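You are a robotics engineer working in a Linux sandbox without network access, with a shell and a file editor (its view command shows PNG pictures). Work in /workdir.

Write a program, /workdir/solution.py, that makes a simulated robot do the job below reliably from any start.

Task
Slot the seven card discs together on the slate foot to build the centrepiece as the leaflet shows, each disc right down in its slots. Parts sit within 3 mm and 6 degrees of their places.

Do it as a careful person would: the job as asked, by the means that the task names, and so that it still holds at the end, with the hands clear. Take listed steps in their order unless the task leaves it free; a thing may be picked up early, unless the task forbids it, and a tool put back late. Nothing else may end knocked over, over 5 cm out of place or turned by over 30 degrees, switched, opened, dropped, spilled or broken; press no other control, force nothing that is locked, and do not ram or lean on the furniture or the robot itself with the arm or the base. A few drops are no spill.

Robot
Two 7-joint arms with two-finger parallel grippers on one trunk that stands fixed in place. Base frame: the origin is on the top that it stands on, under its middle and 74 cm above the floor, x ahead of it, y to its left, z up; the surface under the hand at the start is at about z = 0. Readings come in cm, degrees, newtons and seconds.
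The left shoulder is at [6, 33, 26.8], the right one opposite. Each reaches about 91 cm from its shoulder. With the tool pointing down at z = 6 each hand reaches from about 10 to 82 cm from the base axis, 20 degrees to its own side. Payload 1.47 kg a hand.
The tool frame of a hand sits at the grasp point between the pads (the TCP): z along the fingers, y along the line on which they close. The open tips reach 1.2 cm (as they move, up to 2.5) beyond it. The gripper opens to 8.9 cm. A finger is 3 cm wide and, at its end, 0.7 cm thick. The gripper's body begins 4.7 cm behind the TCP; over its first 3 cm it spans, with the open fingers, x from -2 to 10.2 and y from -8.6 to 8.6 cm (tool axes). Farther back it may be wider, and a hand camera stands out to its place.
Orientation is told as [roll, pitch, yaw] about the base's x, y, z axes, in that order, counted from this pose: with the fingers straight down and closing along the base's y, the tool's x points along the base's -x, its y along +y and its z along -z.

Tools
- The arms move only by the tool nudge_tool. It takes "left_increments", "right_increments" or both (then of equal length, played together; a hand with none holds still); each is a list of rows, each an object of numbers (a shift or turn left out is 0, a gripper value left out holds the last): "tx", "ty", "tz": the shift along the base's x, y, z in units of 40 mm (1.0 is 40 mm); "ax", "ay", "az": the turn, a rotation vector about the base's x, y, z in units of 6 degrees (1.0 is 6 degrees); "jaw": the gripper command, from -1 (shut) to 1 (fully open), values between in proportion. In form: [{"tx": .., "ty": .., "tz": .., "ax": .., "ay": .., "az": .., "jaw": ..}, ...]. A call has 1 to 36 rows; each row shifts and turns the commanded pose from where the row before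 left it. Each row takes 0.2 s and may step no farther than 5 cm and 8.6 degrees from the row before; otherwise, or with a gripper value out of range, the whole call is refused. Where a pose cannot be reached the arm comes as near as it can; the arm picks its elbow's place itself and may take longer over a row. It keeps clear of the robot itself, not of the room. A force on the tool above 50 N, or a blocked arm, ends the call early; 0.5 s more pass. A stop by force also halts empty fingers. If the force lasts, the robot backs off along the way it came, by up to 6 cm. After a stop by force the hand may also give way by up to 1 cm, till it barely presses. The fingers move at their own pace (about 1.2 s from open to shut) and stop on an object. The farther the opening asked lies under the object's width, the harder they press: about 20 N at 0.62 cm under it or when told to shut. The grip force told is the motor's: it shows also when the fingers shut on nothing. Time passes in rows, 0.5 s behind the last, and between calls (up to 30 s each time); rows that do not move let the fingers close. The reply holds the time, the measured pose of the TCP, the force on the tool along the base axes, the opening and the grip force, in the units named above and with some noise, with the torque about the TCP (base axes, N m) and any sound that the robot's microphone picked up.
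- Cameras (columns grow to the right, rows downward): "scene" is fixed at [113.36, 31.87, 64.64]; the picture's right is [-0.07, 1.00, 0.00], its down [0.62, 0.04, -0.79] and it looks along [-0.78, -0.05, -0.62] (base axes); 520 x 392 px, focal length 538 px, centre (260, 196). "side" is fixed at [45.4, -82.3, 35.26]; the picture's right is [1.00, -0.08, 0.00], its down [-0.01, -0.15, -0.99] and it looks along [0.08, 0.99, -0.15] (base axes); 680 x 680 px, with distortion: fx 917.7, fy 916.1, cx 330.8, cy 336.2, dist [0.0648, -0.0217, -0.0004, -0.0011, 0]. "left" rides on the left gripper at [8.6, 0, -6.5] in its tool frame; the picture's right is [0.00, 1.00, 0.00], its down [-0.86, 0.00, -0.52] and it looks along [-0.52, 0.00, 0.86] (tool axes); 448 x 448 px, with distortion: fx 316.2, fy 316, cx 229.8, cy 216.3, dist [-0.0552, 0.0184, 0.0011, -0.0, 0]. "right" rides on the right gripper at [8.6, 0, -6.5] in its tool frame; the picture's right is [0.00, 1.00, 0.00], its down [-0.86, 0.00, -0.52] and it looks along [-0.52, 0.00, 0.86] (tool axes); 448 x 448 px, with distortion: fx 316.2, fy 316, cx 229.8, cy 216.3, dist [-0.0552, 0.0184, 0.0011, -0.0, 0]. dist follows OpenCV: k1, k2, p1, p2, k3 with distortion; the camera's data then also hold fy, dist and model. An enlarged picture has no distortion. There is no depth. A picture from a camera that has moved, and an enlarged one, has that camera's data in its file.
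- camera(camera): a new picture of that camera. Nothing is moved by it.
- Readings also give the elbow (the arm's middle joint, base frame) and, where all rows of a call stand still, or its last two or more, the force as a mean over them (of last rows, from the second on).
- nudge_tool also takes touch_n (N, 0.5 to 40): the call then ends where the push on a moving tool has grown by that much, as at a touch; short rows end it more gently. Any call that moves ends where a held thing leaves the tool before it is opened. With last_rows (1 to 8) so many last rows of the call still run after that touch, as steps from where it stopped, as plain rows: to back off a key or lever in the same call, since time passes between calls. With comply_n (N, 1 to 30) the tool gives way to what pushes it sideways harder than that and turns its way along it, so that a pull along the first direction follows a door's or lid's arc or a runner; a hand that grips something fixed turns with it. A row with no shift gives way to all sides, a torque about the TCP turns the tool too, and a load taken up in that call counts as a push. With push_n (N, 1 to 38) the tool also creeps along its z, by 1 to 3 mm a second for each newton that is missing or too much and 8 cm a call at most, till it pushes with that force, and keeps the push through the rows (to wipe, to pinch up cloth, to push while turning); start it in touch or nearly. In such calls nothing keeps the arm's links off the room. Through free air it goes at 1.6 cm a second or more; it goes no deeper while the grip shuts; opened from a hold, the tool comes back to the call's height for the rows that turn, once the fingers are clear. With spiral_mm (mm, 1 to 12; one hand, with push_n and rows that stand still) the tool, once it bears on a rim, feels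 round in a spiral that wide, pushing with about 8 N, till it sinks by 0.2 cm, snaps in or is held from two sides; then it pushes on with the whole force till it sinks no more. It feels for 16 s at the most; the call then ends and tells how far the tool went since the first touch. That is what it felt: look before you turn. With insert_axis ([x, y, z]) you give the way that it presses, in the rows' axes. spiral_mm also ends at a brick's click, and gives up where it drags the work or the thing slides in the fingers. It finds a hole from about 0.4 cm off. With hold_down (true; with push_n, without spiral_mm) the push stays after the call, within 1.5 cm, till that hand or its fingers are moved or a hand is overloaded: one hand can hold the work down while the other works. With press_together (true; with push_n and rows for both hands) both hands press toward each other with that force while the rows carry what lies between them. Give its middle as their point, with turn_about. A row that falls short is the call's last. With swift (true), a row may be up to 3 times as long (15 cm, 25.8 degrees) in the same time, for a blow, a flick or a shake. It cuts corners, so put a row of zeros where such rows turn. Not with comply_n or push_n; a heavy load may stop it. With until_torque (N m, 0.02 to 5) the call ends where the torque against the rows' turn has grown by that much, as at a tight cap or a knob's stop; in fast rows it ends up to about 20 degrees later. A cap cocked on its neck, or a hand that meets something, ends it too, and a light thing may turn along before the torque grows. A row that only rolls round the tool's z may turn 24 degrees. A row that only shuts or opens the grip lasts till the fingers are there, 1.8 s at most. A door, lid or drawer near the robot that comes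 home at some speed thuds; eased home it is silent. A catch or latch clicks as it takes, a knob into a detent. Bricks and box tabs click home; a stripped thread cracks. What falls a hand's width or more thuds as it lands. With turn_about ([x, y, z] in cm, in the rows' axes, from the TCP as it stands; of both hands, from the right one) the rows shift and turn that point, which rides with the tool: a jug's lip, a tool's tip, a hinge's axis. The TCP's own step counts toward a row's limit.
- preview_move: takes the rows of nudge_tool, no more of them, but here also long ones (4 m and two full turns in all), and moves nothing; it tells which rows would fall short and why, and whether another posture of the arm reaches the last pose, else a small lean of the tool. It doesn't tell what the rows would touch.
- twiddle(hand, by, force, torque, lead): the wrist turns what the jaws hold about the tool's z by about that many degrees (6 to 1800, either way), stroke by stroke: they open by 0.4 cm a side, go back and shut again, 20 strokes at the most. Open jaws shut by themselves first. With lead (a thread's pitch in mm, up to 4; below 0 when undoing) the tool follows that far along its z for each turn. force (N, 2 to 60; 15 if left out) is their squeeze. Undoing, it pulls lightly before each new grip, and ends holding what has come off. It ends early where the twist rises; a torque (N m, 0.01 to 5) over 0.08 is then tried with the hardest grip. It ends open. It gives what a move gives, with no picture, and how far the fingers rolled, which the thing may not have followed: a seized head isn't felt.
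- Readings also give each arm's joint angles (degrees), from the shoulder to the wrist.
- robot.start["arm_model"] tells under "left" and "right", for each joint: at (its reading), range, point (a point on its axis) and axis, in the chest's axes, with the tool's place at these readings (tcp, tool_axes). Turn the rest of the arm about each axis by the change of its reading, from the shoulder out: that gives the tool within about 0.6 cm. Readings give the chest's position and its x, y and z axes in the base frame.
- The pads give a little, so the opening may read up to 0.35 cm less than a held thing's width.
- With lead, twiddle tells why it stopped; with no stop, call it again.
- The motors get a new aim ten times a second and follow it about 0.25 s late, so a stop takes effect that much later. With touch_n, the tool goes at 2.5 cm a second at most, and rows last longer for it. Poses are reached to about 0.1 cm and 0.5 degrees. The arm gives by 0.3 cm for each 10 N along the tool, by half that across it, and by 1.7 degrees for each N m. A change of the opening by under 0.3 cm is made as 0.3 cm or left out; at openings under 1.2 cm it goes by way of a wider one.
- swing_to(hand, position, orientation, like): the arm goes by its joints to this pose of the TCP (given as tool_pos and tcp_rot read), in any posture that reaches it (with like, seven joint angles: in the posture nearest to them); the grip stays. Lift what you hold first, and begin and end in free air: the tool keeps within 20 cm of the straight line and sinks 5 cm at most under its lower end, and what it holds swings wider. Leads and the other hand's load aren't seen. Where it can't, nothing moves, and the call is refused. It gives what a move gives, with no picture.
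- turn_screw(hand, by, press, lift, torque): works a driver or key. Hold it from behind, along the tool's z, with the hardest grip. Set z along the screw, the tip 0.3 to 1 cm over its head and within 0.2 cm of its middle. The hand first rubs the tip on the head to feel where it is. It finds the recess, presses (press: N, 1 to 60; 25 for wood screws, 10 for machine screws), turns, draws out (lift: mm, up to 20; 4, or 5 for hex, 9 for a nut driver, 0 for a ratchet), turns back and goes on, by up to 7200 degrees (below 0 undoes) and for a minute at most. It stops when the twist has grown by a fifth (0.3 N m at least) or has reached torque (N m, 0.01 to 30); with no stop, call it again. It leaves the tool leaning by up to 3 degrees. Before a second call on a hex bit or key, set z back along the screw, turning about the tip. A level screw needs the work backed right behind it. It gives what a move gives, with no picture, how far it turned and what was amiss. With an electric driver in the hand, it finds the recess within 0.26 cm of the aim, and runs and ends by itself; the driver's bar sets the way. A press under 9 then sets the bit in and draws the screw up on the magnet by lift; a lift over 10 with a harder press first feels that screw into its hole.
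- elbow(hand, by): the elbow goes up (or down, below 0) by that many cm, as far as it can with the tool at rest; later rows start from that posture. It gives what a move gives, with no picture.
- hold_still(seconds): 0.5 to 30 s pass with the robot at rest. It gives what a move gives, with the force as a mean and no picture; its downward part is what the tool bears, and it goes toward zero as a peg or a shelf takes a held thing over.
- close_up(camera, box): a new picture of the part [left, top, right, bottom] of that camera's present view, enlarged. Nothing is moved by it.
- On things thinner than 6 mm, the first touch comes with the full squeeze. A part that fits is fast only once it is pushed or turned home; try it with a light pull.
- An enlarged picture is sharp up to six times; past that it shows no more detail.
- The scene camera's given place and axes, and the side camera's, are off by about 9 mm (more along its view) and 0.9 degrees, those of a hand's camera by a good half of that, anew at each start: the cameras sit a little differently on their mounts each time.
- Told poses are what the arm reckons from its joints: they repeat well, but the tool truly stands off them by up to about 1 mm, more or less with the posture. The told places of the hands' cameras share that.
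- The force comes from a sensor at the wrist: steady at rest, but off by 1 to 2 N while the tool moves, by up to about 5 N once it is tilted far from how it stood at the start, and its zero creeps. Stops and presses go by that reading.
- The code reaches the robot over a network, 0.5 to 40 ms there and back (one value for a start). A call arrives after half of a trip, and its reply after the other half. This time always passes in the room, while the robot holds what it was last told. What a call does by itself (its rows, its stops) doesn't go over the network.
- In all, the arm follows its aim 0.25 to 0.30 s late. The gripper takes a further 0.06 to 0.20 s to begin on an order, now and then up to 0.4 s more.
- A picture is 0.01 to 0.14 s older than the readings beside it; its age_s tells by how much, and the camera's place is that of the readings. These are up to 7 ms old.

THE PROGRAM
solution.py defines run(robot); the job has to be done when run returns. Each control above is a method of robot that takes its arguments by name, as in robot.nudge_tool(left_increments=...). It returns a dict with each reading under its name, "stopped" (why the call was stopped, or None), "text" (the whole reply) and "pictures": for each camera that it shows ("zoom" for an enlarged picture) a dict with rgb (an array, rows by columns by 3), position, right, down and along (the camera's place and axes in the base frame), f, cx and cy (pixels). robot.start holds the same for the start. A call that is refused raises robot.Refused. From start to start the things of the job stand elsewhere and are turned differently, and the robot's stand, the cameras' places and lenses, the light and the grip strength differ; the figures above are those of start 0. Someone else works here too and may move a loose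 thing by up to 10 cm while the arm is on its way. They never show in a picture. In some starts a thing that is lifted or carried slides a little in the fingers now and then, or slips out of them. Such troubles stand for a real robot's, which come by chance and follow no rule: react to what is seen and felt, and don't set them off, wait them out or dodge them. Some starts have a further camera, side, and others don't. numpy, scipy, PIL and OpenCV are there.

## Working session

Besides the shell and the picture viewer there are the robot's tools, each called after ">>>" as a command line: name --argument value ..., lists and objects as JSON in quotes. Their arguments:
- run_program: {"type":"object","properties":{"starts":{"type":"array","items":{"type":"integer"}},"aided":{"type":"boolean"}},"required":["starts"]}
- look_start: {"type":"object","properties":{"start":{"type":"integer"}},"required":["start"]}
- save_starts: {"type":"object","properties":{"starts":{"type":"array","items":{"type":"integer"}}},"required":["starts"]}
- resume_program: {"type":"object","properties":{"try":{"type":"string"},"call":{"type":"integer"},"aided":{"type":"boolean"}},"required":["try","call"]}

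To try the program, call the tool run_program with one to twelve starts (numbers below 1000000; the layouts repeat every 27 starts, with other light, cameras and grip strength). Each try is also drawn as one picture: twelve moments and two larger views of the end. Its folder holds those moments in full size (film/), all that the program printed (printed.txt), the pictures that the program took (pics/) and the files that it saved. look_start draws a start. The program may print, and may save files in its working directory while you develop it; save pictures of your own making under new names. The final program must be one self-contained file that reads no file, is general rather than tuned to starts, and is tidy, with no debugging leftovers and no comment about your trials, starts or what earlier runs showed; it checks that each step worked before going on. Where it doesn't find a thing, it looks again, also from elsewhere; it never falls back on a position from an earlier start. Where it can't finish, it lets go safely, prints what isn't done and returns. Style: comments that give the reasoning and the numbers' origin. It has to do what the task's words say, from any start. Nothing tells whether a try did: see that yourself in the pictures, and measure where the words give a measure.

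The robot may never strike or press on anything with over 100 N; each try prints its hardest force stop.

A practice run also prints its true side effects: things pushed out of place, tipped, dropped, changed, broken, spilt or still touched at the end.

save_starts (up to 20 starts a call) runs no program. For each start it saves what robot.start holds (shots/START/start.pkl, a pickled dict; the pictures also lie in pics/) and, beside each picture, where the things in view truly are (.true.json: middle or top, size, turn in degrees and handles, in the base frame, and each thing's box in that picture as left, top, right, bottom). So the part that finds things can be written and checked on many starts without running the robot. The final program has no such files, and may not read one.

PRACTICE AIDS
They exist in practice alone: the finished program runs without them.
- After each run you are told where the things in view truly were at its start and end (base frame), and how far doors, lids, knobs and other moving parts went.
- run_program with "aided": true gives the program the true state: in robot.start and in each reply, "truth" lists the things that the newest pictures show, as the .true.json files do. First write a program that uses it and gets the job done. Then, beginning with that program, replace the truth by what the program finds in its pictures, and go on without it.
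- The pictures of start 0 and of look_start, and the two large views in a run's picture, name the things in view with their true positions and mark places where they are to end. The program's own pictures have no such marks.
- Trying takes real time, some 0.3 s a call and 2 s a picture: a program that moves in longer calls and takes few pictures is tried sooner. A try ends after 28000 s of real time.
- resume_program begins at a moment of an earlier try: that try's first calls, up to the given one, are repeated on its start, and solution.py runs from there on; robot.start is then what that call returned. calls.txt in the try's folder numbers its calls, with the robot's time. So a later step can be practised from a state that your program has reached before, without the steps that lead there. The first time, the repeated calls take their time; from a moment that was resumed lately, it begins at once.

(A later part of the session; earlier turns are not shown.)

```bash
cd /workdir; cat src/d_fit.py src/e_plan.py
```

```text
# ---------------------------------------------------------------- fitting shapes to pictures

class View:
    """A picture, freed of lens distortion, with its camera (x right, y down, z along the view)."""

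    def __init__(self, picture):
        self.f, self.centre = picture["f"], np.array([picture["cx"], picture["cy"]])
        self.rgb = np.ascontiguousarray(picture["rgb"], np.uint8)
        if "dist" in picture:
            lens = [np.array([[self.f, 0, self.centre[0] - 0.5], [0, fy, self.centre[1] - 0.5], [0, 0, 1]])
                    for fy in (picture["fy"], self.f)]
            self.rgb = cv2.undistort(self.rgb, lens[0], np.array(picture["dist"], float), None, lens[1])
        self.size = np.array(self.rgb.shape[1::-1])
        self.camera = np.eye(4)
        self.camera[:3, :3] = Rotation.from_matrix(np.c_[picture["right"], picture["down"], picture["along"]]).as_matrix()
        self.camera[:3, 3] = picture["position"]
        self.in_front = []          # (plate, pose) of things that only hide others, like the fingers
        # The square root evens out edges in shadow and in light.
        self.smooth = cv2.GaussianBlur(16 * np.sqrt(self.rgb.astype(np.float32) + 12), (0, 0), 0.9)
        self.slopes = [cv2.Sobel(self.smooth, cv2.CV_32F, dx, 1 - dx, scale=1 / 8) for dx in (1, 0)]
        self.steepness = np.sqrt(np.sum(self.slopes[0] ** 2 + self.slopes[1] ** 2, 2)) + 1e-6
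        self.grain = max(0.4, float(np.median(self.steepness)))     # most pixels lie on no edge

    def project(self, points):
        q = carry(inv(self.camera), points)
        return self.centre - 0.5 + self.f * q[..., :2] / np.maximum(q[..., 2:], 1e-3)

    def inside(self, pixels, margin=3):
        return np.all((pixels >= margin) & (pixels < self.size - 1 - margin), axis=-1)

    def shadow(self, points):
        """The mask of the pixels that a convex body with these corners covers."""
        mask = np.zeros(self.rgb.shape[:2], np.uint8)
        points = points[carry(inv(self.camera), points)[:, 2] > 1]
        if len(points):
            cv2.fillConvexPoly(mask, cv2.convexHull(np.rint(self.project(points)).astype(np.int32)), 1)
        return mask

    def blank(self, spheres):
        """Note which pixels are open: those off the border that show no finger and none of the robot's spheres."""
        self.open = np.pad(np.ones(self.size[::-1] - 2, np.uint8), 1)
        depths = carry(inv(self.camera), spheres[:, :3])[:, 2]
        for pixel, depth, radius in zip(self.project(spheres[:, :3]), depths, spheres[:, 3]):
            if depth > radius + 1:
                cv2.circle(self.open, np.rint(pixel).astype(int), round(self.f * radius / depth), 0, -1)
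        for plate, T in self.in_front:
            self.open &= 1 - self.shadow(carry(T, plate.points))

    def pixels_per_cm(self, point):
        return self.f / np.linalg.norm(point - self.camera[:3, 3])

    def edges(self, plate, T, others=()):
        """Points of a plate's edges that show here (plate's frame), and their normals in the picture."""
        eye = self.camera[:3, 3]
        index = np.flatnonzero(plate.showing(carry(inv(T), eye)))
        index = index[self.inside(self.project(carry(T, plate.points[index])))]
        for other, where in [(plate, T), *others, *self.in_front]:
            index = index[~other.hides(carry(inv(where), eye), carry(inv(where) @ T, plate.points[index]))]
        points = plate.points[index]
        along = self.project(carry(T, points + 0.01 * plate.directions[index])) - self.project(carry(T, points))
        # An edge that points at the camera shrinks to nothing and has no normal.
        long_enough = np.linalg.norm(along, axis=1) > 0.002 * self.pixels_per_cm(T[:3, 3])
        return points[long_enough], unit(along[long_enough])[:, ::-1] * [1, -1]

    def certainty(self, steepness):
        """0 for a change of colour that grain could make, rising to 1 for a clear edge."""
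        return np.clip((steepness - 1.6 * self.grain) / (2 + 2 * self.grain), 0, 1)

    def nearest_edge(self, pixels, normals, reach):
        """Distance along each normal to the likeliest edge, and that edge's certainty."""
        if not len(pixels):
            return np.zeros(0), np.zeros(0)
        grid = (pixels[:, None, None] + np.arange(-reach - 2, reach + 3)[:, None, None] * normals[:, None, None]
                + np.arange(-1, 2)[:, None] * (normals[:, ::-1] * [1, -1])[:, None, None]).astype(np.float32)
        colours = cv2.remap(self.smooth, grid.reshape(len(pixels), -1, 2), None, cv2.INTER_LINEAR,
                            borderMode=cv2.BORDER_REPLICATE).reshape(*grid.shape[:3], 3).mean(2)
        g = np.linalg.norm(colours[:, 2:] - colours[:, :-2], axis=2) / 2
        before, here, after = g[:, :-2], g[:, 1:-1], g[:, 2:]
        offsets = np.arange(-reach, reach + 1) + 0.5 * (before - after) / np.minimum(before - 2 * here + after, -1e-6)
        weight = np.where((here >= before) & (here > after), self.certainty(here), 0)
        best = np.argmax(weight * np.exp(-1.5 * np.minimum(np.abs(offsets) / reach, 3) ** 2), axis=1)
        rows = np.arange(len(pixels))
        return np.where(weight[rows, best] > 0, offsets[rows, best], 0), weight[rows, best]

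    def edge_maps(self, tolerance):
        """For eight directions, how much of such an edge lies within so many pixels."""
        size = 2 * int(tolerance / 2) + 1
        maps = []
        for a in np.arange(8) * math.pi / 8:
            g = np.linalg.norm(self.slopes[0] * math.cos(a) + self.slopes[1] * math.sin(a), axis=2)
            g = cv2.dilate(cv2.blur(self.certainty(g) * (g / self.steepness) ** 8, (3, 3)), np.ones((size, size)))
            maps.append(cv2.GaussianBlur(g, (0, 0), max(0.5, tolerance / 2)))
        return np.array(maps)


class Fit:
    """Lays a model on pictures.

    layout(x) gives the model as a list of (plate, pose) for parameters x that are within about
    `spread` of zero.  `others` only hide parts of it.  cameras(x), if given, moves the views too.
    """

    def __init__(self, views, layout, spread, others=(), cameras=None):
        self.views, self.layout, self.others, self.cameras = views, layout, list(others), cameras
        self.spread = np.array(spread, float)
        self.x = np.zeros(len(spread))

    def parts(self, x):
        if self.cameras:
            for view, camera in zip(self.views, self.cameras(x)):
                view.camera = camera
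        return self.layout(x)

    def linearise(self):
        """The model's edge points in all views, and how their pixels move with the parameters."""
        parts = self.parts(self.x)
        groups = [(k, i, *view.edges(plate, T, parts[:i] + parts[i + 1:] + self.others))
                  for k, view in enumerate(self.views) for i, (plate, T) in enumerate(parts)]

        def pixels(x):
            poses = [T for _, T in self.parts(x)]
            return np.vstack([self.views[k].project(carry(poses[i], points)) for k, i, points, _ in groups])

        moved = np.stack([pixels(self.x + d) for d in np.diag(self.spread / 1000)], axis=-1)
        self.pixels = pixels(self.x)
        self.slope = (moved - self.pixels[..., None]) * 1000
        self.normals = np.vstack([g[3] for g in groups])
        self.view_of, self.part_of = (np.concatenate([np.full(len(g[2]), g[j]) for g in groups]) for j in (0, 1))
        self.across = np.einsum("ni,nij->nj", self.normals, self.slope)

    def search(self, share=1.0, beam=12):
        """Try the whole range of the parameters, coarse to fine, keeping the best few at each scale."""
        self.linearise()
        if len(self.pixels) < 10:
            return self
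        some = slice(None, None, 1 + len(self.pixels) // 400)
        pixels, slope, view_of = self.pixels[some], self.slope[some] * share, self.view_of[some]
        direction = np.rint(np.arctan2(*self.normals[some].T[::-1]) * 8 / math.pi).astype(int) % 8
        # Step along the combinations of parameters that move the edges independently, each by a like number of pixels.
        _, gain, axes = np.linalg.svd(self.across * share / math.sqrt(len(self.across)), full_matrices=False)
        gain, reach = np.maximum(gain, 1e-6), np.abs(axes).sum(1)
        step = 1.5
        while np.prod(2 * np.rint(gain * reach / step) + 1) > 30000:
            step *= 2
        tries, counts = np.zeros((1, len(self.x))), np.rint(gain * reach / step)
        while step > 1:
            around = np.array(list(itertools.product(*(np.arange(-c, c + 1) for c in counts)))) * step / gain @ axes
            tries = np.unique((tries[:, None] + around).reshape(-1, len(self.x)).round(6), axis=0)
            tries = tries[np.abs(tries).max(1) <= max(1.15, np.abs(tries).max(1).min())]
            score = np.zeros(len(tries))
            for k, view in enumerate(self.views):
                own, maps = view_of == k, view.edge_maps(1.3 * step)
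                for rows in np.array_split(np.arange(len(tries)), 1 + len(tries) // 2000):
                    at = np.clip(pixels[own] + np.moveaxis(slope[own] @ tries[rows].T, -1, 0) + 0.5, 0, view.size - 1).astype(int)
                    score[rows] += maps[direction[own], at[..., 1], at[..., 0]].sum(1)
            tries = tries[np.argsort(-score)[:beam]]
            step /= 2
            counts = np.minimum(np.rint(gain * reach / step), 1)
        self.x = self.x + tries[0] * share * self.spread
        return self

    def match(self, reach):
        self.linearise()
        self.offsets, self.weights = np.zeros((2, len(self.pixels)))
        for k, view in enumerate(self.views):
            own = self.view_of == k
            self.offsets[own], self.weights[own] = view.nearest_edge(self.pixels[own], self.normals[own], reach)
        self.hits = (self.weights > 0.1) & (np.abs(self.offsets) < 1.3)

    def refine(self, reaches=(5, 4, 3, 2, 2)):
        """Robust least squares on the distances to the nearest edges."""
        for reach in reaches:
            self.match(reach)
            step = np.zeros(len(self.x))
            for _ in range(6):
                # Far misses belong to other edges and count for little.
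                w = self.weights / (1 + ((self.across @ step - self.offsets) / (reach / 2.5)) ** 2) ** 2
                normal = (self.across.T * w) @ self.across + np.eye(len(step))
                step = np.linalg.solve(normal, (self.across.T * w) @ self.offsets - self.x / self.spread)
            self.x = self.x + step * self.spread
        self.match(2)
        return self

    def support(self, part=None, view=None):
        """The share of the showing edge points that lie on an edge of the picture."""
        own = (self.part_of == part if part is not None else True) & (self.view_of == view if view is not None else True)
        own = np.broadcast_to(own, self.weights.shape)
        return np.sum(self.hits & own) / max(own.sum(), 20)

    def least_support(self):
        return min(self.support(view=k) for k in range(len(self.views)))

    def tally(self):
        """Edge points that are in the pictures, less those that are not: it tells one outline from another."""
        return 2 * self.hits.sum() - len(self.hits)


# ---------------------------------------------------------------- ways through free air

def room(poses, spheres, solids):
    """The least gap to the table and the solids of spheres that ride through the poses."""
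    centres = np.array([carry(T, spheres[:, :3]) for T in poses])
    return np.min(np.minimum(centres[..., 2], distance(centres, solids)) - spheres[:, 3])


# A hand swings to `far`, comes straight down to `near` and goes on to `work`.
Stroke = namedtuple("Stroke", "cost work near far at_work at_far", defaults=[np.inf] + 5 * [None])


class Planner:
    """Picks postures for one arm, and ways between them, that keep clear of all that is known."""

    def __init__(self, arm, solids, spheres, area, floor, comfort):
        self.arm, self.solids, self.spheres, self.area, self.floor = arm, solids, spheres, area, floor
        self.comfort = comfort      # a swing that passes closer than this to anything costs more
        self.top = corners(solids)[:, 2].max() if solids else 0.0

    def clearance(self, q, at_work=False):
        """Each posture's least gap to the table, the things, the other arm, the trunk and itself.

        A hand at work is left to a closer check against the table and the things.
        """
        arm = self.arm
        centres = arm.centres(q)
        own = (arm.link >= 2) & ~(at_work & (np.arange(len(arm.link)) == len(arm.link) - 1))
        points, radii = centres[:, own], arm.radii[own]
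        gaps = points[..., 2] - self.floor * (arm.link[own] >= 4)
        low = points[..., 2] - radii < self.top + 6
        gaps[low] = np.minimum(gaps[low], distance(points[low], self.solids))
        gaps[:, at_work & (arm.link[own] == 7)] = np.inf
        apart = cdist(points.reshape(-1, 3), self.spheres[:, :3]) - self.spheres[:, 3]
        gaps = np.minimum(gaps, apart.min(1).reshape(gaps.shape))
        far, near = arm.link >= 5, arm.link <= 2
        folded = np.linalg.norm(centres[:, far, None] - centres[:, None, near], axis=3) - arm.radii[near]
        return np.minimum((gaps - radii).min(1), (folded.min(2) - arm.radii[far]).min(1))

    def overhang(self, q):
        """How far each posture sticks out of the area that is known to be free of walls."""
        outside = (self.arm.centres(q)[..., :2] @ self.area[:, :2].T + self.area[:, 2]).max(2)
        return np.maximum((outside + self.arm.radii).max(1), 0)

    def risk(self, q, at_work=False):
        # The robot stops of its own accord where these spheres come within 1 to 2 cm of its other parts.
        gap = self.clearance(q, at_work)
        tight = np.maximum(5 - gap, 0) ** 2 / 2 + 20 * np.maximum(2.2 - gap, 0)
        return np.where(gap > 0.8, tight + self.overhang(q) ** 2 / 25, np.inf)

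    def posture(self, T, near=None, at_work=False):
        """The cost of the best posture for a pose of the tool, and that posture."""
        q = self.arm.postures(T)
        if not len(q):
            return np.inf, None
        cost = self.arm.strain(q)
        if near is not None:
            cost = cost + np.abs(q - near).max(1) / 8
        # The least strained ones, and a sample of the rest in case those run into something.
        order = np.argsort(cost)
        some = np.r_[order[:4], order[4::1 + len(q) // 60]]
        cost = cost[some] + self.risk(q[some], at_work)
        return cost.min(), q[some[np.argmin(cost)]]

    def stroke(self, work, opening, solids, standoff=0.0):
        """The way down to a pose among the solids; its last stretch, `standoff` long, runs along the fingers."""
        near, hand = work @ pose(z=-standoff), hand_balls(opening)
        path = [work, work @ pose(z=-standoff / 2)] + [pose(z=rise) @ near for rise in (0, 1.5, 3, 5, 7, 10, 13)]
        # The parts' places are known to about a millimetre.
        gap = room(path, hand, solids)
        if gap < 0.12:
            return Stroke()
        far = self.above(near)
        cost, at_work = self.posture(work, at_work=True)
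        more, at_far = self.posture(far, near=at_work) if cost < np.inf else (np.inf, None)
        return Stroke(cost + more + 30 * max(0.5 - gap, 0), work, near, far, at_work, at_far)

    def above(self, T):
        """The lowest pose over T from which a hand with a disc can swing away."""
        hand = np.array([*PALM_BALLS, LOAD_BALL])
        return next(far for far in (pose(z=rise) @ T for rise in itertools.count(3)) if room([far], hand, self.solids) > 2.8)

    def swing_cost(self, a, b, margin):
        """The cost of turning all joints evenly from a to b."""
        travel = np.abs(b - a).max()
        q = np.linspace(a, b, 3 + int(travel / 3))
        tool = self.arm.frames(q)[:, 7, :3, 3]
        # swing_to itself refuses to bow out by 20 cm or to sag by 5.
        bow = np.linalg.norm(tool - np.linspace(tool[0], tool[-1], len(q)), axis=1).max()
        if bow > 15 or tool[:, 2].min() < min(tool[0, 2], tool[-1, 2]) - 3.5:
            return np.inf
        gap = self.clearance(q)
        if gap.min() < margin:
            return np.inf
        return 1 + travel / 60 + np.sum(np.maximum(self.comfort - gap, 0) ** 2 + self.overhang(q) ** 2 / 12) / 10

    def stops(self, start, goal, shuffle):
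        """Postures that a way may lead through: higher up, and more or less far out from the column."""
        found, column = [], self.arm.shoulder[:2]
        for q, rise, pull in itertools.product((start, goal), (8, 20, 35), (0, 1)):
            T = self.arm.tool(q)
            out = T[:2, 3] - column
            found.append(self.posture(pose(*pull * (36 * unit(out) - out), rise) @ T, near=q)[1])
        found = [q for q in found if q is not None]
        ends = [start, goal] + found
        for _ in range(12 + shuffle):
            a, b = (ends[i] for i in RANDOM.integers(len(ends), size=2))
            found.append(a + (b - a) * RANDOM.uniform(0.3, 0.7) + RANDOM.normal(0, shuffle / 4, 7))
        return [q for q in found if np.all((q > self.arm.low + 3) & (q < self.arm.high - 3))]

    def way(self, start, goal, refused=()):
        """The postures to swing through, by a cheapest-first search that tests swings only when it must."""
        margin = min(2.0, self.clearance(np.array([start, goal])).min() - 0.3)
        for shuffle in (0, 40, 100):
            nodes = [start, goal] + self.stops(start, goal, shuffle)
            queue, reached = [(0.0, 0.0, True, [0])], set()
            while queue:
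                _, cost, tested, path = heapq.heappop(queue)
                here = nodes[path[-1]]
                if path[-1] in reached or (len(path) == 2 and any(np.allclose(here, q, atol=2) for q in refused)):
                    continue
                still = 0 if path[-1] == 1 else 1 + np.abs(goal - here).max() / 60
                if not tested:
                    cost += self.swing_cost(nodes[path[-2]], here, margin)
                    if cost < np.inf:
                        heapq.heappush(queue, (cost + still, cost, True, path))
                elif path[-1] == 1:
                    return [nodes[i] for i in path[1:]]
                else:
                    reached.add(path[-1])
                    for i in set(range(len(nodes))) - reached:
                        least = (2 - (i == 1)) + (np.abs(nodes[i] - here).max() + np.abs(goal - nodes[i]).max()) / 60
                        heapq.heappush(queue, (cost + least, cost, False, path + [i]))
        raise NoWay("no clear way for the arm")
```

```bash
cd /workdir; cat src/f_body.py src/g_find.py
```

```text
# ---------------------------------------------------------------- moving and looking

GAP = 1.8                       # the jaws' opening round a disc's faces: room for 7 mm of error each side
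RIM_GAP = 2 * RADIUS + 0.7      # and round its rim: little more, for the tips go forward as the jaws shut
# One finger as the hand's camera sees it (tool y, and z from its tip), a little too large; it hides things.
FINGER = Plate([(-0.05, 0.1), (-0.05, -7), (3.8, -7), (2.4, -3.4), (1.6, -3.2), (1.6, -1.1), (0.8, -1.1), (0.8, 0.1)],
               3.4, 2.0)


def other(hand):
    return HANDS[hand == HANDS[0]]


def fingers(tool, opening):
    return [(FINGER, tool @ pose(y=side * opening / 2, z=tip_reach(opening), yaw=side * 90)) for side in (-1, 1)]


class Hold:
    """A disc in a hand; `place` is its pose in the tool's frame."""

    def __init__(self, hand, disc, place):
        self.hand, self.disc, self.place = hand, disc, place
        self.by_rim = abs(place[1, 1]) < 0.5
        self.width, self.opening = (2 * RADIUS, RIM_GAP) if self.by_rim else (THICK, GAP)

    def spin(self):
        """Of a disc held by its faces: the turn about the tool's y from the fingers' direction to its top."""
        return math.degrees(math.atan2(self.place[0, 2], self.place[2, 2]))

    def squared(self):
        """The hold once the pads have pushed the disc to their middle and, if they meet its faces, flat."""
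        x, _, z = self.place[:3, 3]
        if self.by_rim:
            return Hold(self.hand, self.disc, pose(y=-self.place[1, 3]) @ self.place)
        return Hold(self.hand, self.disc, pose(x, 0, z, spin=self.spin()))


class Body:
    """The robot: its readings, its moves and its cameras."""

    def __init__(self, robot, things):
        self.robot, self.things, self.readings = robot, things, dict(robot.start)
        self.arms = {hand: Arm(robot.start["arm_model"][hand], robot.start["chest position"]) for hand in HANDS}
        self.lenses = {name: View(picture) for name, picture in robot.start["pictures"].items()}
        self.mounts = {hand: inv(self.tool(hand)) @ self.lenses[hand].camera for hand in HANDS}
        self.camera_errors = {}     # from a hand camera's told pose to its true one, once measured
        self.table_tints = {}       # for each camera, the table's tint in each whole picture
        self.first_places = [self.tool(hand)[:2, 3] for hand in HANDS]
        self.floor = 0.0            # the hands stay above this while a thing's place is unknown
        self.load = None            # the hold on the disc that is being carried
        self.exits = {}             # for a hand that is down among the things, the pose to draw back to

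    def call(self, control, **arguments):
        """Use a control; every reply is checked for a disc that is no longer in the fingers."""
        reply = getattr(self.robot, control)(**arguments)
        self.readings.update(reply)
        if self.load and not self.grips(self.load):
            load, self.load = self.load, None
            raise Astray(load.disc, (self.tool(load.hand) @ load.place)[:3, 3], "has slipped out of the fingers")
        return reply

    def tool(self, hand):
        T = pose(*self.readings[hand + "_tool_pos"])
        T[:3, :3] = Rotation.from_euler("xyz", self.readings[hand + "_tcp_rot"], degrees=True).as_matrix()
        return T @ DOWN

    def joints(self, hand):
        return np.array(self.readings[hand + "_joint angles"], float)

    def opening(self, hand):
        return self.readings[hand + "_gripper_width"]

    def spheres(self, hand, last_link=7):
        arm = self.arms[hand]
        return np.c_[arm.centres(self.joints(hand))[0], arm.radii][arm.link <= last_link]

    def known(self):
        return [thing for thing in self.things if thing.T is not None]

    def solids(self, without=None):
        return [solid for thing in self.known() for solid in thing.solids(without=without)]

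    def plates(self, without=None):
        return [plate for thing in self.known() for plate in thing.plates(without)]

    # The jaws

    def jaws(self, hand, opening):
        self.call("nudge_tool", **{hand + "_increments": [{"jaw": 2 * opening / FULL_OPENING - 1}]})
        self.arms[hand].cover(max(opening, GAP))

    def grips(self, hold):
        """Whether the fingers press on something of the disc's size."""
        least, most = (hold.width - 0.35, hold.width + 0.2) if hold.by_rim else (THICK / 2, 2 * THICK)
        return least < self.opening(hold.hand) < most and self.readings[hold.hand + "_grip_force"] > 2

    def pinch(self, hold):
        """Shut the jaws on a disc; edge to edge they are only asked for their least step, 0.3, under its width."""
        self.jaws(hold.hand, hold.width - 0.3 if hold.by_rim else 0)
        if not self.grips(hold):
            self.call("hold_still", seconds=0.5)        # the gripper now and then begins late
        if not self.grips(hold):
            print("   pinch", self.opening(hold.hand), self.readings[hold.hand + "_grip_force"])  #D
            self.jaws(hold.hand, hold.opening)
            raise Trouble(f"the fingers did not close on the {hold.disc.colour} disc")

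    def let_go(self):
        load, self.load = self.load, None
        self.jaws(load.hand, load.opening)
        return load

    # Straight moves, close to the work

    def move(self, hand, T, step=2.5, rest=0, **options):
        """Go straight to T; returns why the move was stopped, if it was."""
        here = self.tool(hand)
        shift, turning = T[:3, 3] - here[:3, 3], rotvec(T @ inv(here))
        count = max(1, math.ceil(np.linalg.norm(shift) / step), math.ceil(np.linalg.norm(turning) / 6))
        row = dict(zip(("tx", "ty", "tz", "ax", "ay", "az"), (np.r_[shift / 4, turning / 6] / count).tolist()))
        rows = [row] * count + [{"tx": 0.0}] * rest
        return self.call("nudge_tool", **{hand + "_increments": rows}, **options)["stopped"]

    def lift(self, hand, rise, **options):
        return self.move(hand, pose(z=rise) @ self.tool(hand), **options)

    def settle(self, hand, T, point):
        """Bring a point of the tool to where it is at T, as closely as the joints' friction lets it."""
        for _ in range(4):
            here = self.tool(hand)
            miss = carry(T, point) - carry(here, point)
            askew = np.linalg.norm(rotvec(T @ inv(here))) > 0.4
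            if np.linalg.norm(miss[:2]) < 0.05 and abs(miss[2]) < 0.12 and not askew:
                break
            # A joint that comes unstuck overshoots, so a small miss is only made up in part.
            self.move(hand, T if askew or np.linalg.norm(miss) > 0.2 else pose(*0.6 * miss) @ here, rest=2)
        return np.linalg.norm(carry(T, point) - carry(self.tool(hand), point))

    def reach(self, hand, T, point):
        """Go to T with a light touch, where nothing should be in the way."""
        if self.move(hand, T, touch_n=5):
            raise Trouble(f"the {hand} hand touched something on its way")
        if self.settle(hand, T, point) > 0.25:
            raise NoWay(f"the {hand} arm falls short")

    def withdraw(self):
        """Draw back any hand that is down among the things."""
        for hand, far in list(self.exits.items()):
            self.move(hand, far)
            del self.exits[hand]

    # Swings, through free air

    def planner(self, hand, alone=False):
        """alone: as if the other arm, apart from its column, had already made room."""
        # Walls cannot stand where the arms have been, nor where a hand is meant to work.
        spots = [(arm.shoulder[:2], 13) for arm in self.arms.values()] + [(xy, 8) for xy in self.first_places]
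        for thing in self.known():
            spots += [(corner[:2], 0 if isinstance(thing, Leaflet) else 12) for corner in corners(thing.solids())[::3]]
        area = ConvexHull(np.vstack([xy + ring(radius, 12)[:, ::2] for xy, radius in spots])).equations
        spheres = np.vstack([TRUNK_BALLS, self.spheres(other(hand), 1 if alone else 7)])
        # A disc is carried low, so that it would not fall far; an empty hand keeps farther off.
        return Planner(self.arms[hand], self.solids(), spheres, area, self.floor, 3 if self.load else 5)

    def swing(self, hand, goal):
        """Go to a posture by a clear way; the way is planned anew wherever the arm did otherwise."""
        arm, refused, way = self.arms[hand], [], []
        for _ in range(14):
            way = way or self.planner(hand).way(self.joints(hand), goal, refused)
            q = way.pop(0)
            T = arm.tool(q)
            orientation = Rotation.from_matrix((T @ DOWN)[:3, :3]).as_euler("xyz", degrees=True)
            try:
                stopped = self.call("swing_to", hand=hand, position=T[:3, 3].tolist(),
                                    orientation=orientation.tolist(), like=q.tolist())["stopped"]
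            except self.robot.Refused:
                refused, way = refused + [q], []
                if sum(np.array_equal(q, goal) for q in refused) > 2:
                    break
                continue
            if stopped:
                raise Trouble(f"the {hand} arm was stopped on its way: {stopped}")
            if not way:
                return
            if np.abs(self.joints(hand) - q).max() > 8:
                way = []
        raise NoWay(f"the {hand} arm found no way")

    def make_room(self, hand, postures):
        """Move the other arm aside if it is close to any of these postures."""
        idle, arm = self.arms[other(hand)], self.arms[hand]
        used, radii = arm.centres(postures).reshape(-1, 3), np.tile(arm.radii, len(postures))
        movable = idle.link >= 2

        def crowding(q):
            gaps = (cdist(idle.centres(q)[0, movable], used) - radii).min(1) - idle.radii[movable]
            wanted = np.where(idle.link[movable] > 2, 10, 5)
            return np.max(np.maximum(wanted - gaps, 0) ** 2 / 2 + 20 * np.maximum(2.5 - gaps, 0))

        now = self.joints(other(hand))
        if crowding(now) < 3:
            return
        # Resting postures, with the hand high and pointing down.  While the upper arm stands about upright,
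        # joints 1 and 3 can turn against each other, which swings the shoulder's bulge out of the way.
        rests = np.array([(idle.mirror * bearing - twisted, back, twisted, 85 - back, 0, 95, 0)
                          for bearing in range(-105, 106, 15) for back in (-5, -20) for twisted in range(-90, 91, 30)], float)
        rests = rests[np.all((rests > idle.low + 10) & (rests < idle.high - 10), axis=1)]
        costs = (self.planner(other(hand)).risk(rests) + [crowding(q) for q in rests]
                 + np.abs(rests[:, 2]) / 45 + np.abs(rests - now)[:, :6].max(1) / 60)
        if costs.min() < crowding(now):
            self.swing(other(hand), rests[np.argmin(costs)])

    def go(self, hand, posture, then=()):
        """Swing to a posture, with room for the postures that are to follow it."""
        self.make_room(hand, np.vstack([np.linspace(self.joints(hand), posture, 6), *then]))
        self.swing(hand, posture)

    def begin(self, hand, stroke, then=()):
        """Swing to the top of a stroke."""
        if stroke.cost == np.inf:
            raise NoWay(f"the {hand} hand cannot work there")
        self.go(hand, stroke.at_far, [stroke.at_work, *then])
        self.exits[hand] = stroke.far

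    def visit(self, choices, near=None):
        """Go to the handiest of several (penalty, hand, pose); returns that hand."""
        planners, options = {hand: self.planner(hand, alone=True) for hand in HANDS}, []
        for penalty, hand, T in sorted(choices, key=lambda choice: choice[0]):
            if len(options) >= 3 and penalty > options[2][0]:
                break
            cost, q = planners[hand].posture(T, self.joints(hand) if near is None else near)
            if cost < np.inf:
                options = sorted(options + [(penalty + cost, hand, q)], key=lambda option: option[0])
        for _, hand, q in options[:3]:
            try:
                self.go(hand, q)
                return hand
            except NoWay:
                pass
        raise NoWay("no hand can get to a place to look from")

    # Pictures

    def look(self, camera, points=None, still=False):
        """A picture of the present view, enlarged to just take in these points."""
        lens, box = self.lenses[camera], None
        if camera in HANDS:
            if not still:
                self.call("hold_still", seconds=0.5)        # the arm trails its aim, the picture the readings
            lens.camera = self.tool(camera) @ self.mounts[camera]
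        if points is not None:
            pixels = lens.project(points)
            low, high = np.clip([pixels.min(0) - 10, pixels.max(0) + 10], 0, lens.size)
            if np.all(high - low > 20) and np.all(high - low < 0.9 * lens.size):
                box = [*np.floor(low).astype(int).tolist(), *np.ceil(high).astype(int).tolist()]
        if box:
            view = View(self.call("close_up", camera=camera, box=box)["pictures"]["zoom"])
        else:
            view = View(self.call("camera", camera=camera)["pictures"][camera])
        if camera in HANDS:
            view.camera = view.camera @ self.camera_errors.get(camera, np.eye(4))
            view.in_front = fingers(self.tool(camera), self.opening(camera))
        standing = [self.spheres(hand, 4 if hand == camera else 7) for hand in HANDS]
        view.blank(np.vstack([TRUNK_BALLS, *standing]))
        # Colours are judged against the table's, which only whole pictures show enough of.
        seen = self.table_tints.setdefault(camera, [])
        if not box:
            seen.append(table_tint(view))
        view.balance = np.median(seen or [table_tint(view)], 0)
        return view


# ---------------------------------------------------------------- finding things by their colours

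# Each material's ln(red / green), ln(green / blue) and ln(green), less those of the teal table top
# in the same picture, and their scatter; measured over many cameras and lights.
PAINTS = {"table": ((0.04, 0.00, 0.0), (0.05, 0.035, 0.4)),
          "wood": ((0.49, 0.29, 0.0), (0.08, 0.10, 0.25)),
          "slate": ((0.27, -0.03, -0.35), (0.04, 0.03, 0.22)),
          "brass": ((0.48, 0.75, -0.7), (0.08, 0.18, 0.5)),
          "paper": ((0.31, 0.06, 0.4), (0.05, 0.04, 0.3)),
          "pink": ((0.60, 0.09, -0.1), (0.05, 0.05, 0.3)),
          "grey": ((0.32, 0.06, 0.25), (0.05, 0.06, 0.3)),
          "green": ((0.05, 0.30, 0.1), (0.05, 0.06, 0.3)),
          "gold": ((0.45, 0.58, 0.2), (0.06, 0.08, 0.3))}
CARDS = ("pink", "grey", "green", "gold")


def tint(rgb):
    red, green, blue = np.moveaxis(np.log(np.asarray(rgb, np.float32) + 4), -1, 0)
    return np.stack([red - green, green - blue, green], axis=-1)


def unlikeness(tints, paint):
    middle, scatter = PAINTS[paint]
    return np.sum(((tints - middle) / scatter) ** 2, axis=-1)


def table_tint(view):
    """The tint of the table: that of the most teal fifth of the open pixels that are not nearly black."""
    tints = tint(cv2.GaussianBlur(view.rgb, (0, 0), 0.8))[view.open >= view.open.max()]
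    tints = tints[tints[:, 2] >= min(3.5, np.median(tints[:, 2]))]
    redness = tints[:, 0] - 0.6 * tints[:, 1]
    # The limits are the table's under the strongest colour casts, in case little of it shows.
    return np.clip(np.median(tints[redness <= np.percentile(redness, 20)], 0), (-0.45, -0.22, 4.0), (-0.17, 0.06, 5.2))


def balanced(view):
    return tint(cv2.GaussianBlur(view.rgb, (0, 0), 0.8)) - view.balance


class Glance:
    """A whole picture, sorted by material."""

    def __init__(self, view):
        self.view, tints = view, balanced(view)
        like = {paint: 1 / (1 + (unlikeness(tints, paint) / 9) ** 3) for paint in PAINTS}
        table, wood = like["table"], like["wood"]
        card = np.max([like[paint] for paint in CARDS], 0)
        dark = np.clip(3 * (cv2.blur(tints[..., 2], (61, 61)) - tints[..., 2]), 0, 1) * (1 - table)
        # The brown floor passes for wood or brass, but lies outside the table's outline.
        self.bare = cv2.erode((table > 0.7).astype(np.uint8) * view.open, np.ones((5, 5)))
        top = np.zeros_like(self.bare)
        if self.bare.any():
            cv2.fillConvexPoly(top, cv2.convexHull(cv2.findNonZero(self.bare)), 1)
        top = cv2.dilate(top, np.ones((9, 9)))
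        # What each kind of spot gains or loses by what is seen there.  Bare table round a thing
        # proves little by itself, so it gains little.
        gains = {"table": 1.3 * table - 0.8,
                 "board": top * np.maximum(2 * wood, 0.9 * card) - table - 0.6,
                 "card": 1.2 * np.maximum(card, wood) - table - 0.5,
                 "slate": 2 * top * np.maximum(like["slate"], like["brass"] / 2) - table - 0.7,
                 "brass": 3 * top * cv2.dilate(like["brass"], np.ones((5, 5))) - table - 1,
                 "paper": 1.5 * like["paper"] * (1 - dark) - 2 * table - 0.6,
                 "print": 3 * dark - 2 * table - 1}
        self.gains = {kind: (gain * view.open).astype(np.float32) for kind, gain in gains.items()}

    def score(self, spots, places):
        """How well a thing's spots fit this picture, for each of the places (x, y, yaw)."""
        view, total = self.view, np.zeros(len(places), np.float32)
        eye, axes = view.camera[:3, 3], view.camera[:3, :3].astype(np.float32)
        turns = turn(2, places[:, 2]).astype(np.float32)
        away = (np.c_[places[:, :2], 0 * places[:, 0]] - eye).astype(np.float32)
        away_own = np.einsum("nji,nj->ni", turns, away)
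        origin, to_camera = away @ axes, np.einsum("ji,njk->nik", axes, turns)
        for kind, point, normal in spots:
            q = origin + to_camera @ point
            pixels = (view.centre + view.f * q[:, :2] / np.maximum(q[:, 2:], 1e-3)).clip(0, view.size - 1).astype(int)
            facing = -(away_own + point) @ normal / np.maximum(q[:, 2], 1e-3)
            total += self.gains[kind][pixels[:, 1], pixels[:, 0]] * np.clip(4 * facing - 0.3, 0, 1)
        # A near picture counts for more than a far one.
        return total / len(spots) * np.minimum(view.f / np.linalg.norm(away, axis=1) / 6, 2)


def spots_of(thing):
    """Sample spots on and round a thing: (kind, point, the side from which it shows)."""
    up, spots = (0, 0, 1), []
    circle = turn(2, np.arange(15, 360, 30))[:, :, 0]
    if isinstance(thing, Leaflet):
        def panel(foot, x, s):
            slope = np.array([0, LEAFLET_RIDGE - foot, LEAFLET_TOP])
            return (x, foot, 0) + s * unit(slope), (0, np.sign(foot) * slope[2], abs(slope[1]))

        spots += [("paper", *panel(LEAFLET_FRONT, x, s)) for x in (-20, -7, 7, 20) for s in (1, 13.5, 28.5)]
        spots += [("paper", *panel(LEAFLET_FRONT, x, 6.3)) for x in (-9, 4.5, 19.5)]
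        spots += [("paper", *panel(LEAFLET_BACK, x, s)) for x in (-20, 0, 20) for s in (4, 25)]
        # The dark round plan at the lower right, and the foot drawn at the upper left.
        spots += [("print", *panel(LEAFLET_FRONT, 12.5 + 3.5 * x, 6.3 + 3.5 * s)) for x, s, _ in circle[::2]]
        spots += [("print", *panel(LEAFLET_FRONT, x, 18)) for x in (-17, -13)]
        spots += [("table", (x, LEAFLET_FRONT - 2, 0), (0, -1, 0.6)) for x in range(-20, 21, 8)]
        spots += [("table", (x, y, 0), (x, 0, 12)) for x in (-23.5, 23.5) for y in (-8, -2, 6)]
        spots += [("table", (x, LEAFLET_BACK + 2.5, 0), (0, 1, 0.3)) for x in (-16, 0, 16)]
    elif isinstance(thing, Rack):
        end = thing.length / 2
        spots += [("board", (x, y, RACK_TOP), up) for x in (-2.9, 0, 2.9) for y in np.linspace(0.7 - end, end - 0.7, 7)]
        spots += [("table", (x, y, 0), (x, 0, 2)) for x in (-5, 5) for y in np.linspace(1 - end, end - 1, 5)]
        spots += [("table", (x, side * (end + 1.8), 0), (0, side, 0.6)) for x in (-2.5, 0, 2.5) for side in (-1, 1)]
    else:
        spots += [("slate", (5.2 * x, 5.2 * y, FOOT_TOP), (x, y, 1 if thing.discs() else 4)) for x, y, _ in circle]
        spots += [("table", (7.6 * x, 7.6 * y, 0), (x, y, 1)) for x, y, _ in circle]
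        if len(thing.discs()) < 3:
            spots += [("brass", (x, y, FOOT_TOP + 1.5), up) for x in (-2.7, 0, 2.7) for y in PAIR]
    for disc, x, side in itertools.product(thing.discs(), (-2.2, 2.2), (-1, 1)):
        spots.append(("card", carry(disc.place, (x, 0, 1.2)), side * disc.place[:3, 1]))
    return [(kind, np.float32(point), np.float32(unit(np.array(side, float)))) for kind, point, side in spots]


def doubt(places, refuted):
    """How often a close look near each place has been in vain."""
    return sum(np.linalg.norm(places[:, :2] - T[:2, 3], axis=1) < 4 for T in refuted)


def likeliest(thing, glances, places, count=1, middle=None, refuted=()):
    """The best (score, pose) of a thing among the places (x, y, yaw), each polished, none close to another.

    Of places that no picture shows, those nearest to `middle` come first.
    """
    spots = spots_of(thing)

    def scores(some):
        total = sum(glance.score(spots, some) for glance in glances) - doubt(some, refuted) / 2
        return total if middle is None else total - np.hypot(*(some[:, :2] - middle).T) / 2000

    found, rough = [], scores(places)
    while len(found) < count and len(places):
        starts = places[np.argsort(-rough)[:5]]
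        for step in (1.0, 0.5):
            starts = (starts[:, None] + np.array(list(itertools.product((-1, 0, 1), repeat=3))) * (step, step, 5 * step)).reshape(-1, 3)
            fine = scores(starts)
            starts = starts[np.argsort(-fine)[:5]]
        found.append((fine.max(), pose(*starts[0, :2], 0, starts[0, 2])))
        far = np.hypot(*(places[:, :2] - starts[0, :2]).T) > 8
        places, rough = places[far], rough[far]
    return sorted(found, key=lambda entry: -entry[0])


def places_in(low, high, step, yaws):
    return np.stack(np.meshgrid(np.arange(low[0], high[0], step), np.arange(low[1], high[1], step), yaws), -1).reshape(-1, 3)


class Trace:
    """Where a picture shows a card's colour that the known things do not account for: 1 if so, -1 if not."""

    def __init__(self, view, colour, things):
        self.view, tints = view, balanced(view)
        unlike = {paint: unlikeness(tints, paint) for paint in PAINTS}
        # The floor beside the table is as brown as the racks, and the leaflet has discs printed on it.
        unlike["paper"] = unlike[colour]
        rival, covered = np.minimum(np.minimum(unlike["table"], unlike["wood"]), 36), np.zeros(view.open.shape, bool)
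        for T, half, paint in (solid for thing in things for solid in thing.painted_solids()):
            mask = view.shadow(corners([(T, np.add(half, 0.2))])) > 0
            rival, covered = np.where(mask, np.minimum(rival, unlike[paint]), rival), covered | mask
        gain = np.tanh((rival - unlike[colour]) / 6)
        # Where a known thing shows, the disc may still lie behind it.
        self.gain = np.where(covered, np.maximum(gain, -0.1), gain) * view.open

    def guesses(self, count):
        """Middles and normals of discs that would cover some of the coloured pixels: flat ones, and others."""
        weights = np.maximum(cv2.blur(self.gain, (7, 7)), 1e-2).ravel() ** 3
        rows, columns = np.unravel_index(RANDOM.choice(weights.size, count, p=weights / weights.sum()), self.gain.shape)
        rays = np.c_[(np.c_[columns, rows] - self.view.centre) / self.view.f, np.ones(count)] @ self.view.camera[:3, :3].T
        flat, eye = RANDOM.random(count) < 0.3, self.view.camera[:3, 3]
        heights = np.where(flat, THICK / 2, RANDOM.exponential(5, count))
        middles = eye + rays * ((heights - eye[2]) / np.minimum(rays[:, 2], -0.1))[:, None]
        return np.c_[middles, np.where(flat[:, None], (0, 0, 1), unit(RANDOM.normal(size=(count, 3))))]

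    def score(self, points, middles, normals):
        """The gain over each disc's face, by the area that it takes up against a disc that lies flat below."""
        columns, rows = np.moveaxis(np.clip(self.view.project(points) + 0.5, 0, self.view.size - 1).astype(int), -1, 0)
        eye = self.view.camera[:3, 3]
        facing = np.abs(np.sum(unit(eye - middles) * normals, 1)) + THICK / RADIUS
        return self.gain[rows, columns].mean(1) * facing * (eye[2] / np.maximum(eye[2] - middles[:, 2], 8)) ** 2


def likeliest_disc(traces, solids, refuted=()):
    """The (score, pose but for its spin) of the disc that best explains the traces, by breeding guesses."""
    face = np.vstack([ring(radius, count) for radius, count in ((1.3, 5), (2.4, 10), (3.2, 15))])

    def axes(normals):
        level = unit(np.cross(normals, (1e-3, 2e-3, 1)))
        return np.stack([level, normals, np.cross(level, normals)], axis=-1)

    def scores(guesses):
        middles, normals = guesses[:, :3], unit(guesses[:, 3:])
        offsets = np.einsum("nij,pj->npi", axes(normals), face)
        seen = sum(trace.score(middles[:, None] + offsets, middles, normals) for trace in traces)
        # It has to rest on something, without being sunk into it.
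        body = middles[:, None] + offsets * RADIUS / 3.2
        gap = np.minimum(body[..., 2], distance(body, solids)).min(1)
        return seen * 0.5 ** doubt(middles, refuted) - 0.1 * len(traces) * np.maximum(np.abs(gap) - 0.4, 0)

    guesses = np.vstack([trace.guesses(2400 // len(traces)) for trace in traces])
    for size in np.geomspace(1.2, 0.1, 10):
        best = guesses[np.argsort(-scores(guesses))[:40]]
        steps = RANDOM.normal(size=(20, 40, 6)) * size * (1, 1, 0.6, 0.2, 0.2, 0.2)
        guesses = np.vstack([best, *(best + steps)])
    fine = scores(guesses)
    best, T = guesses[np.argmax(fine)], np.eye(4)
    T[:3] = np.c_[axes(unit(best[3:])), best[:3]]
    return fine.max(), T
```

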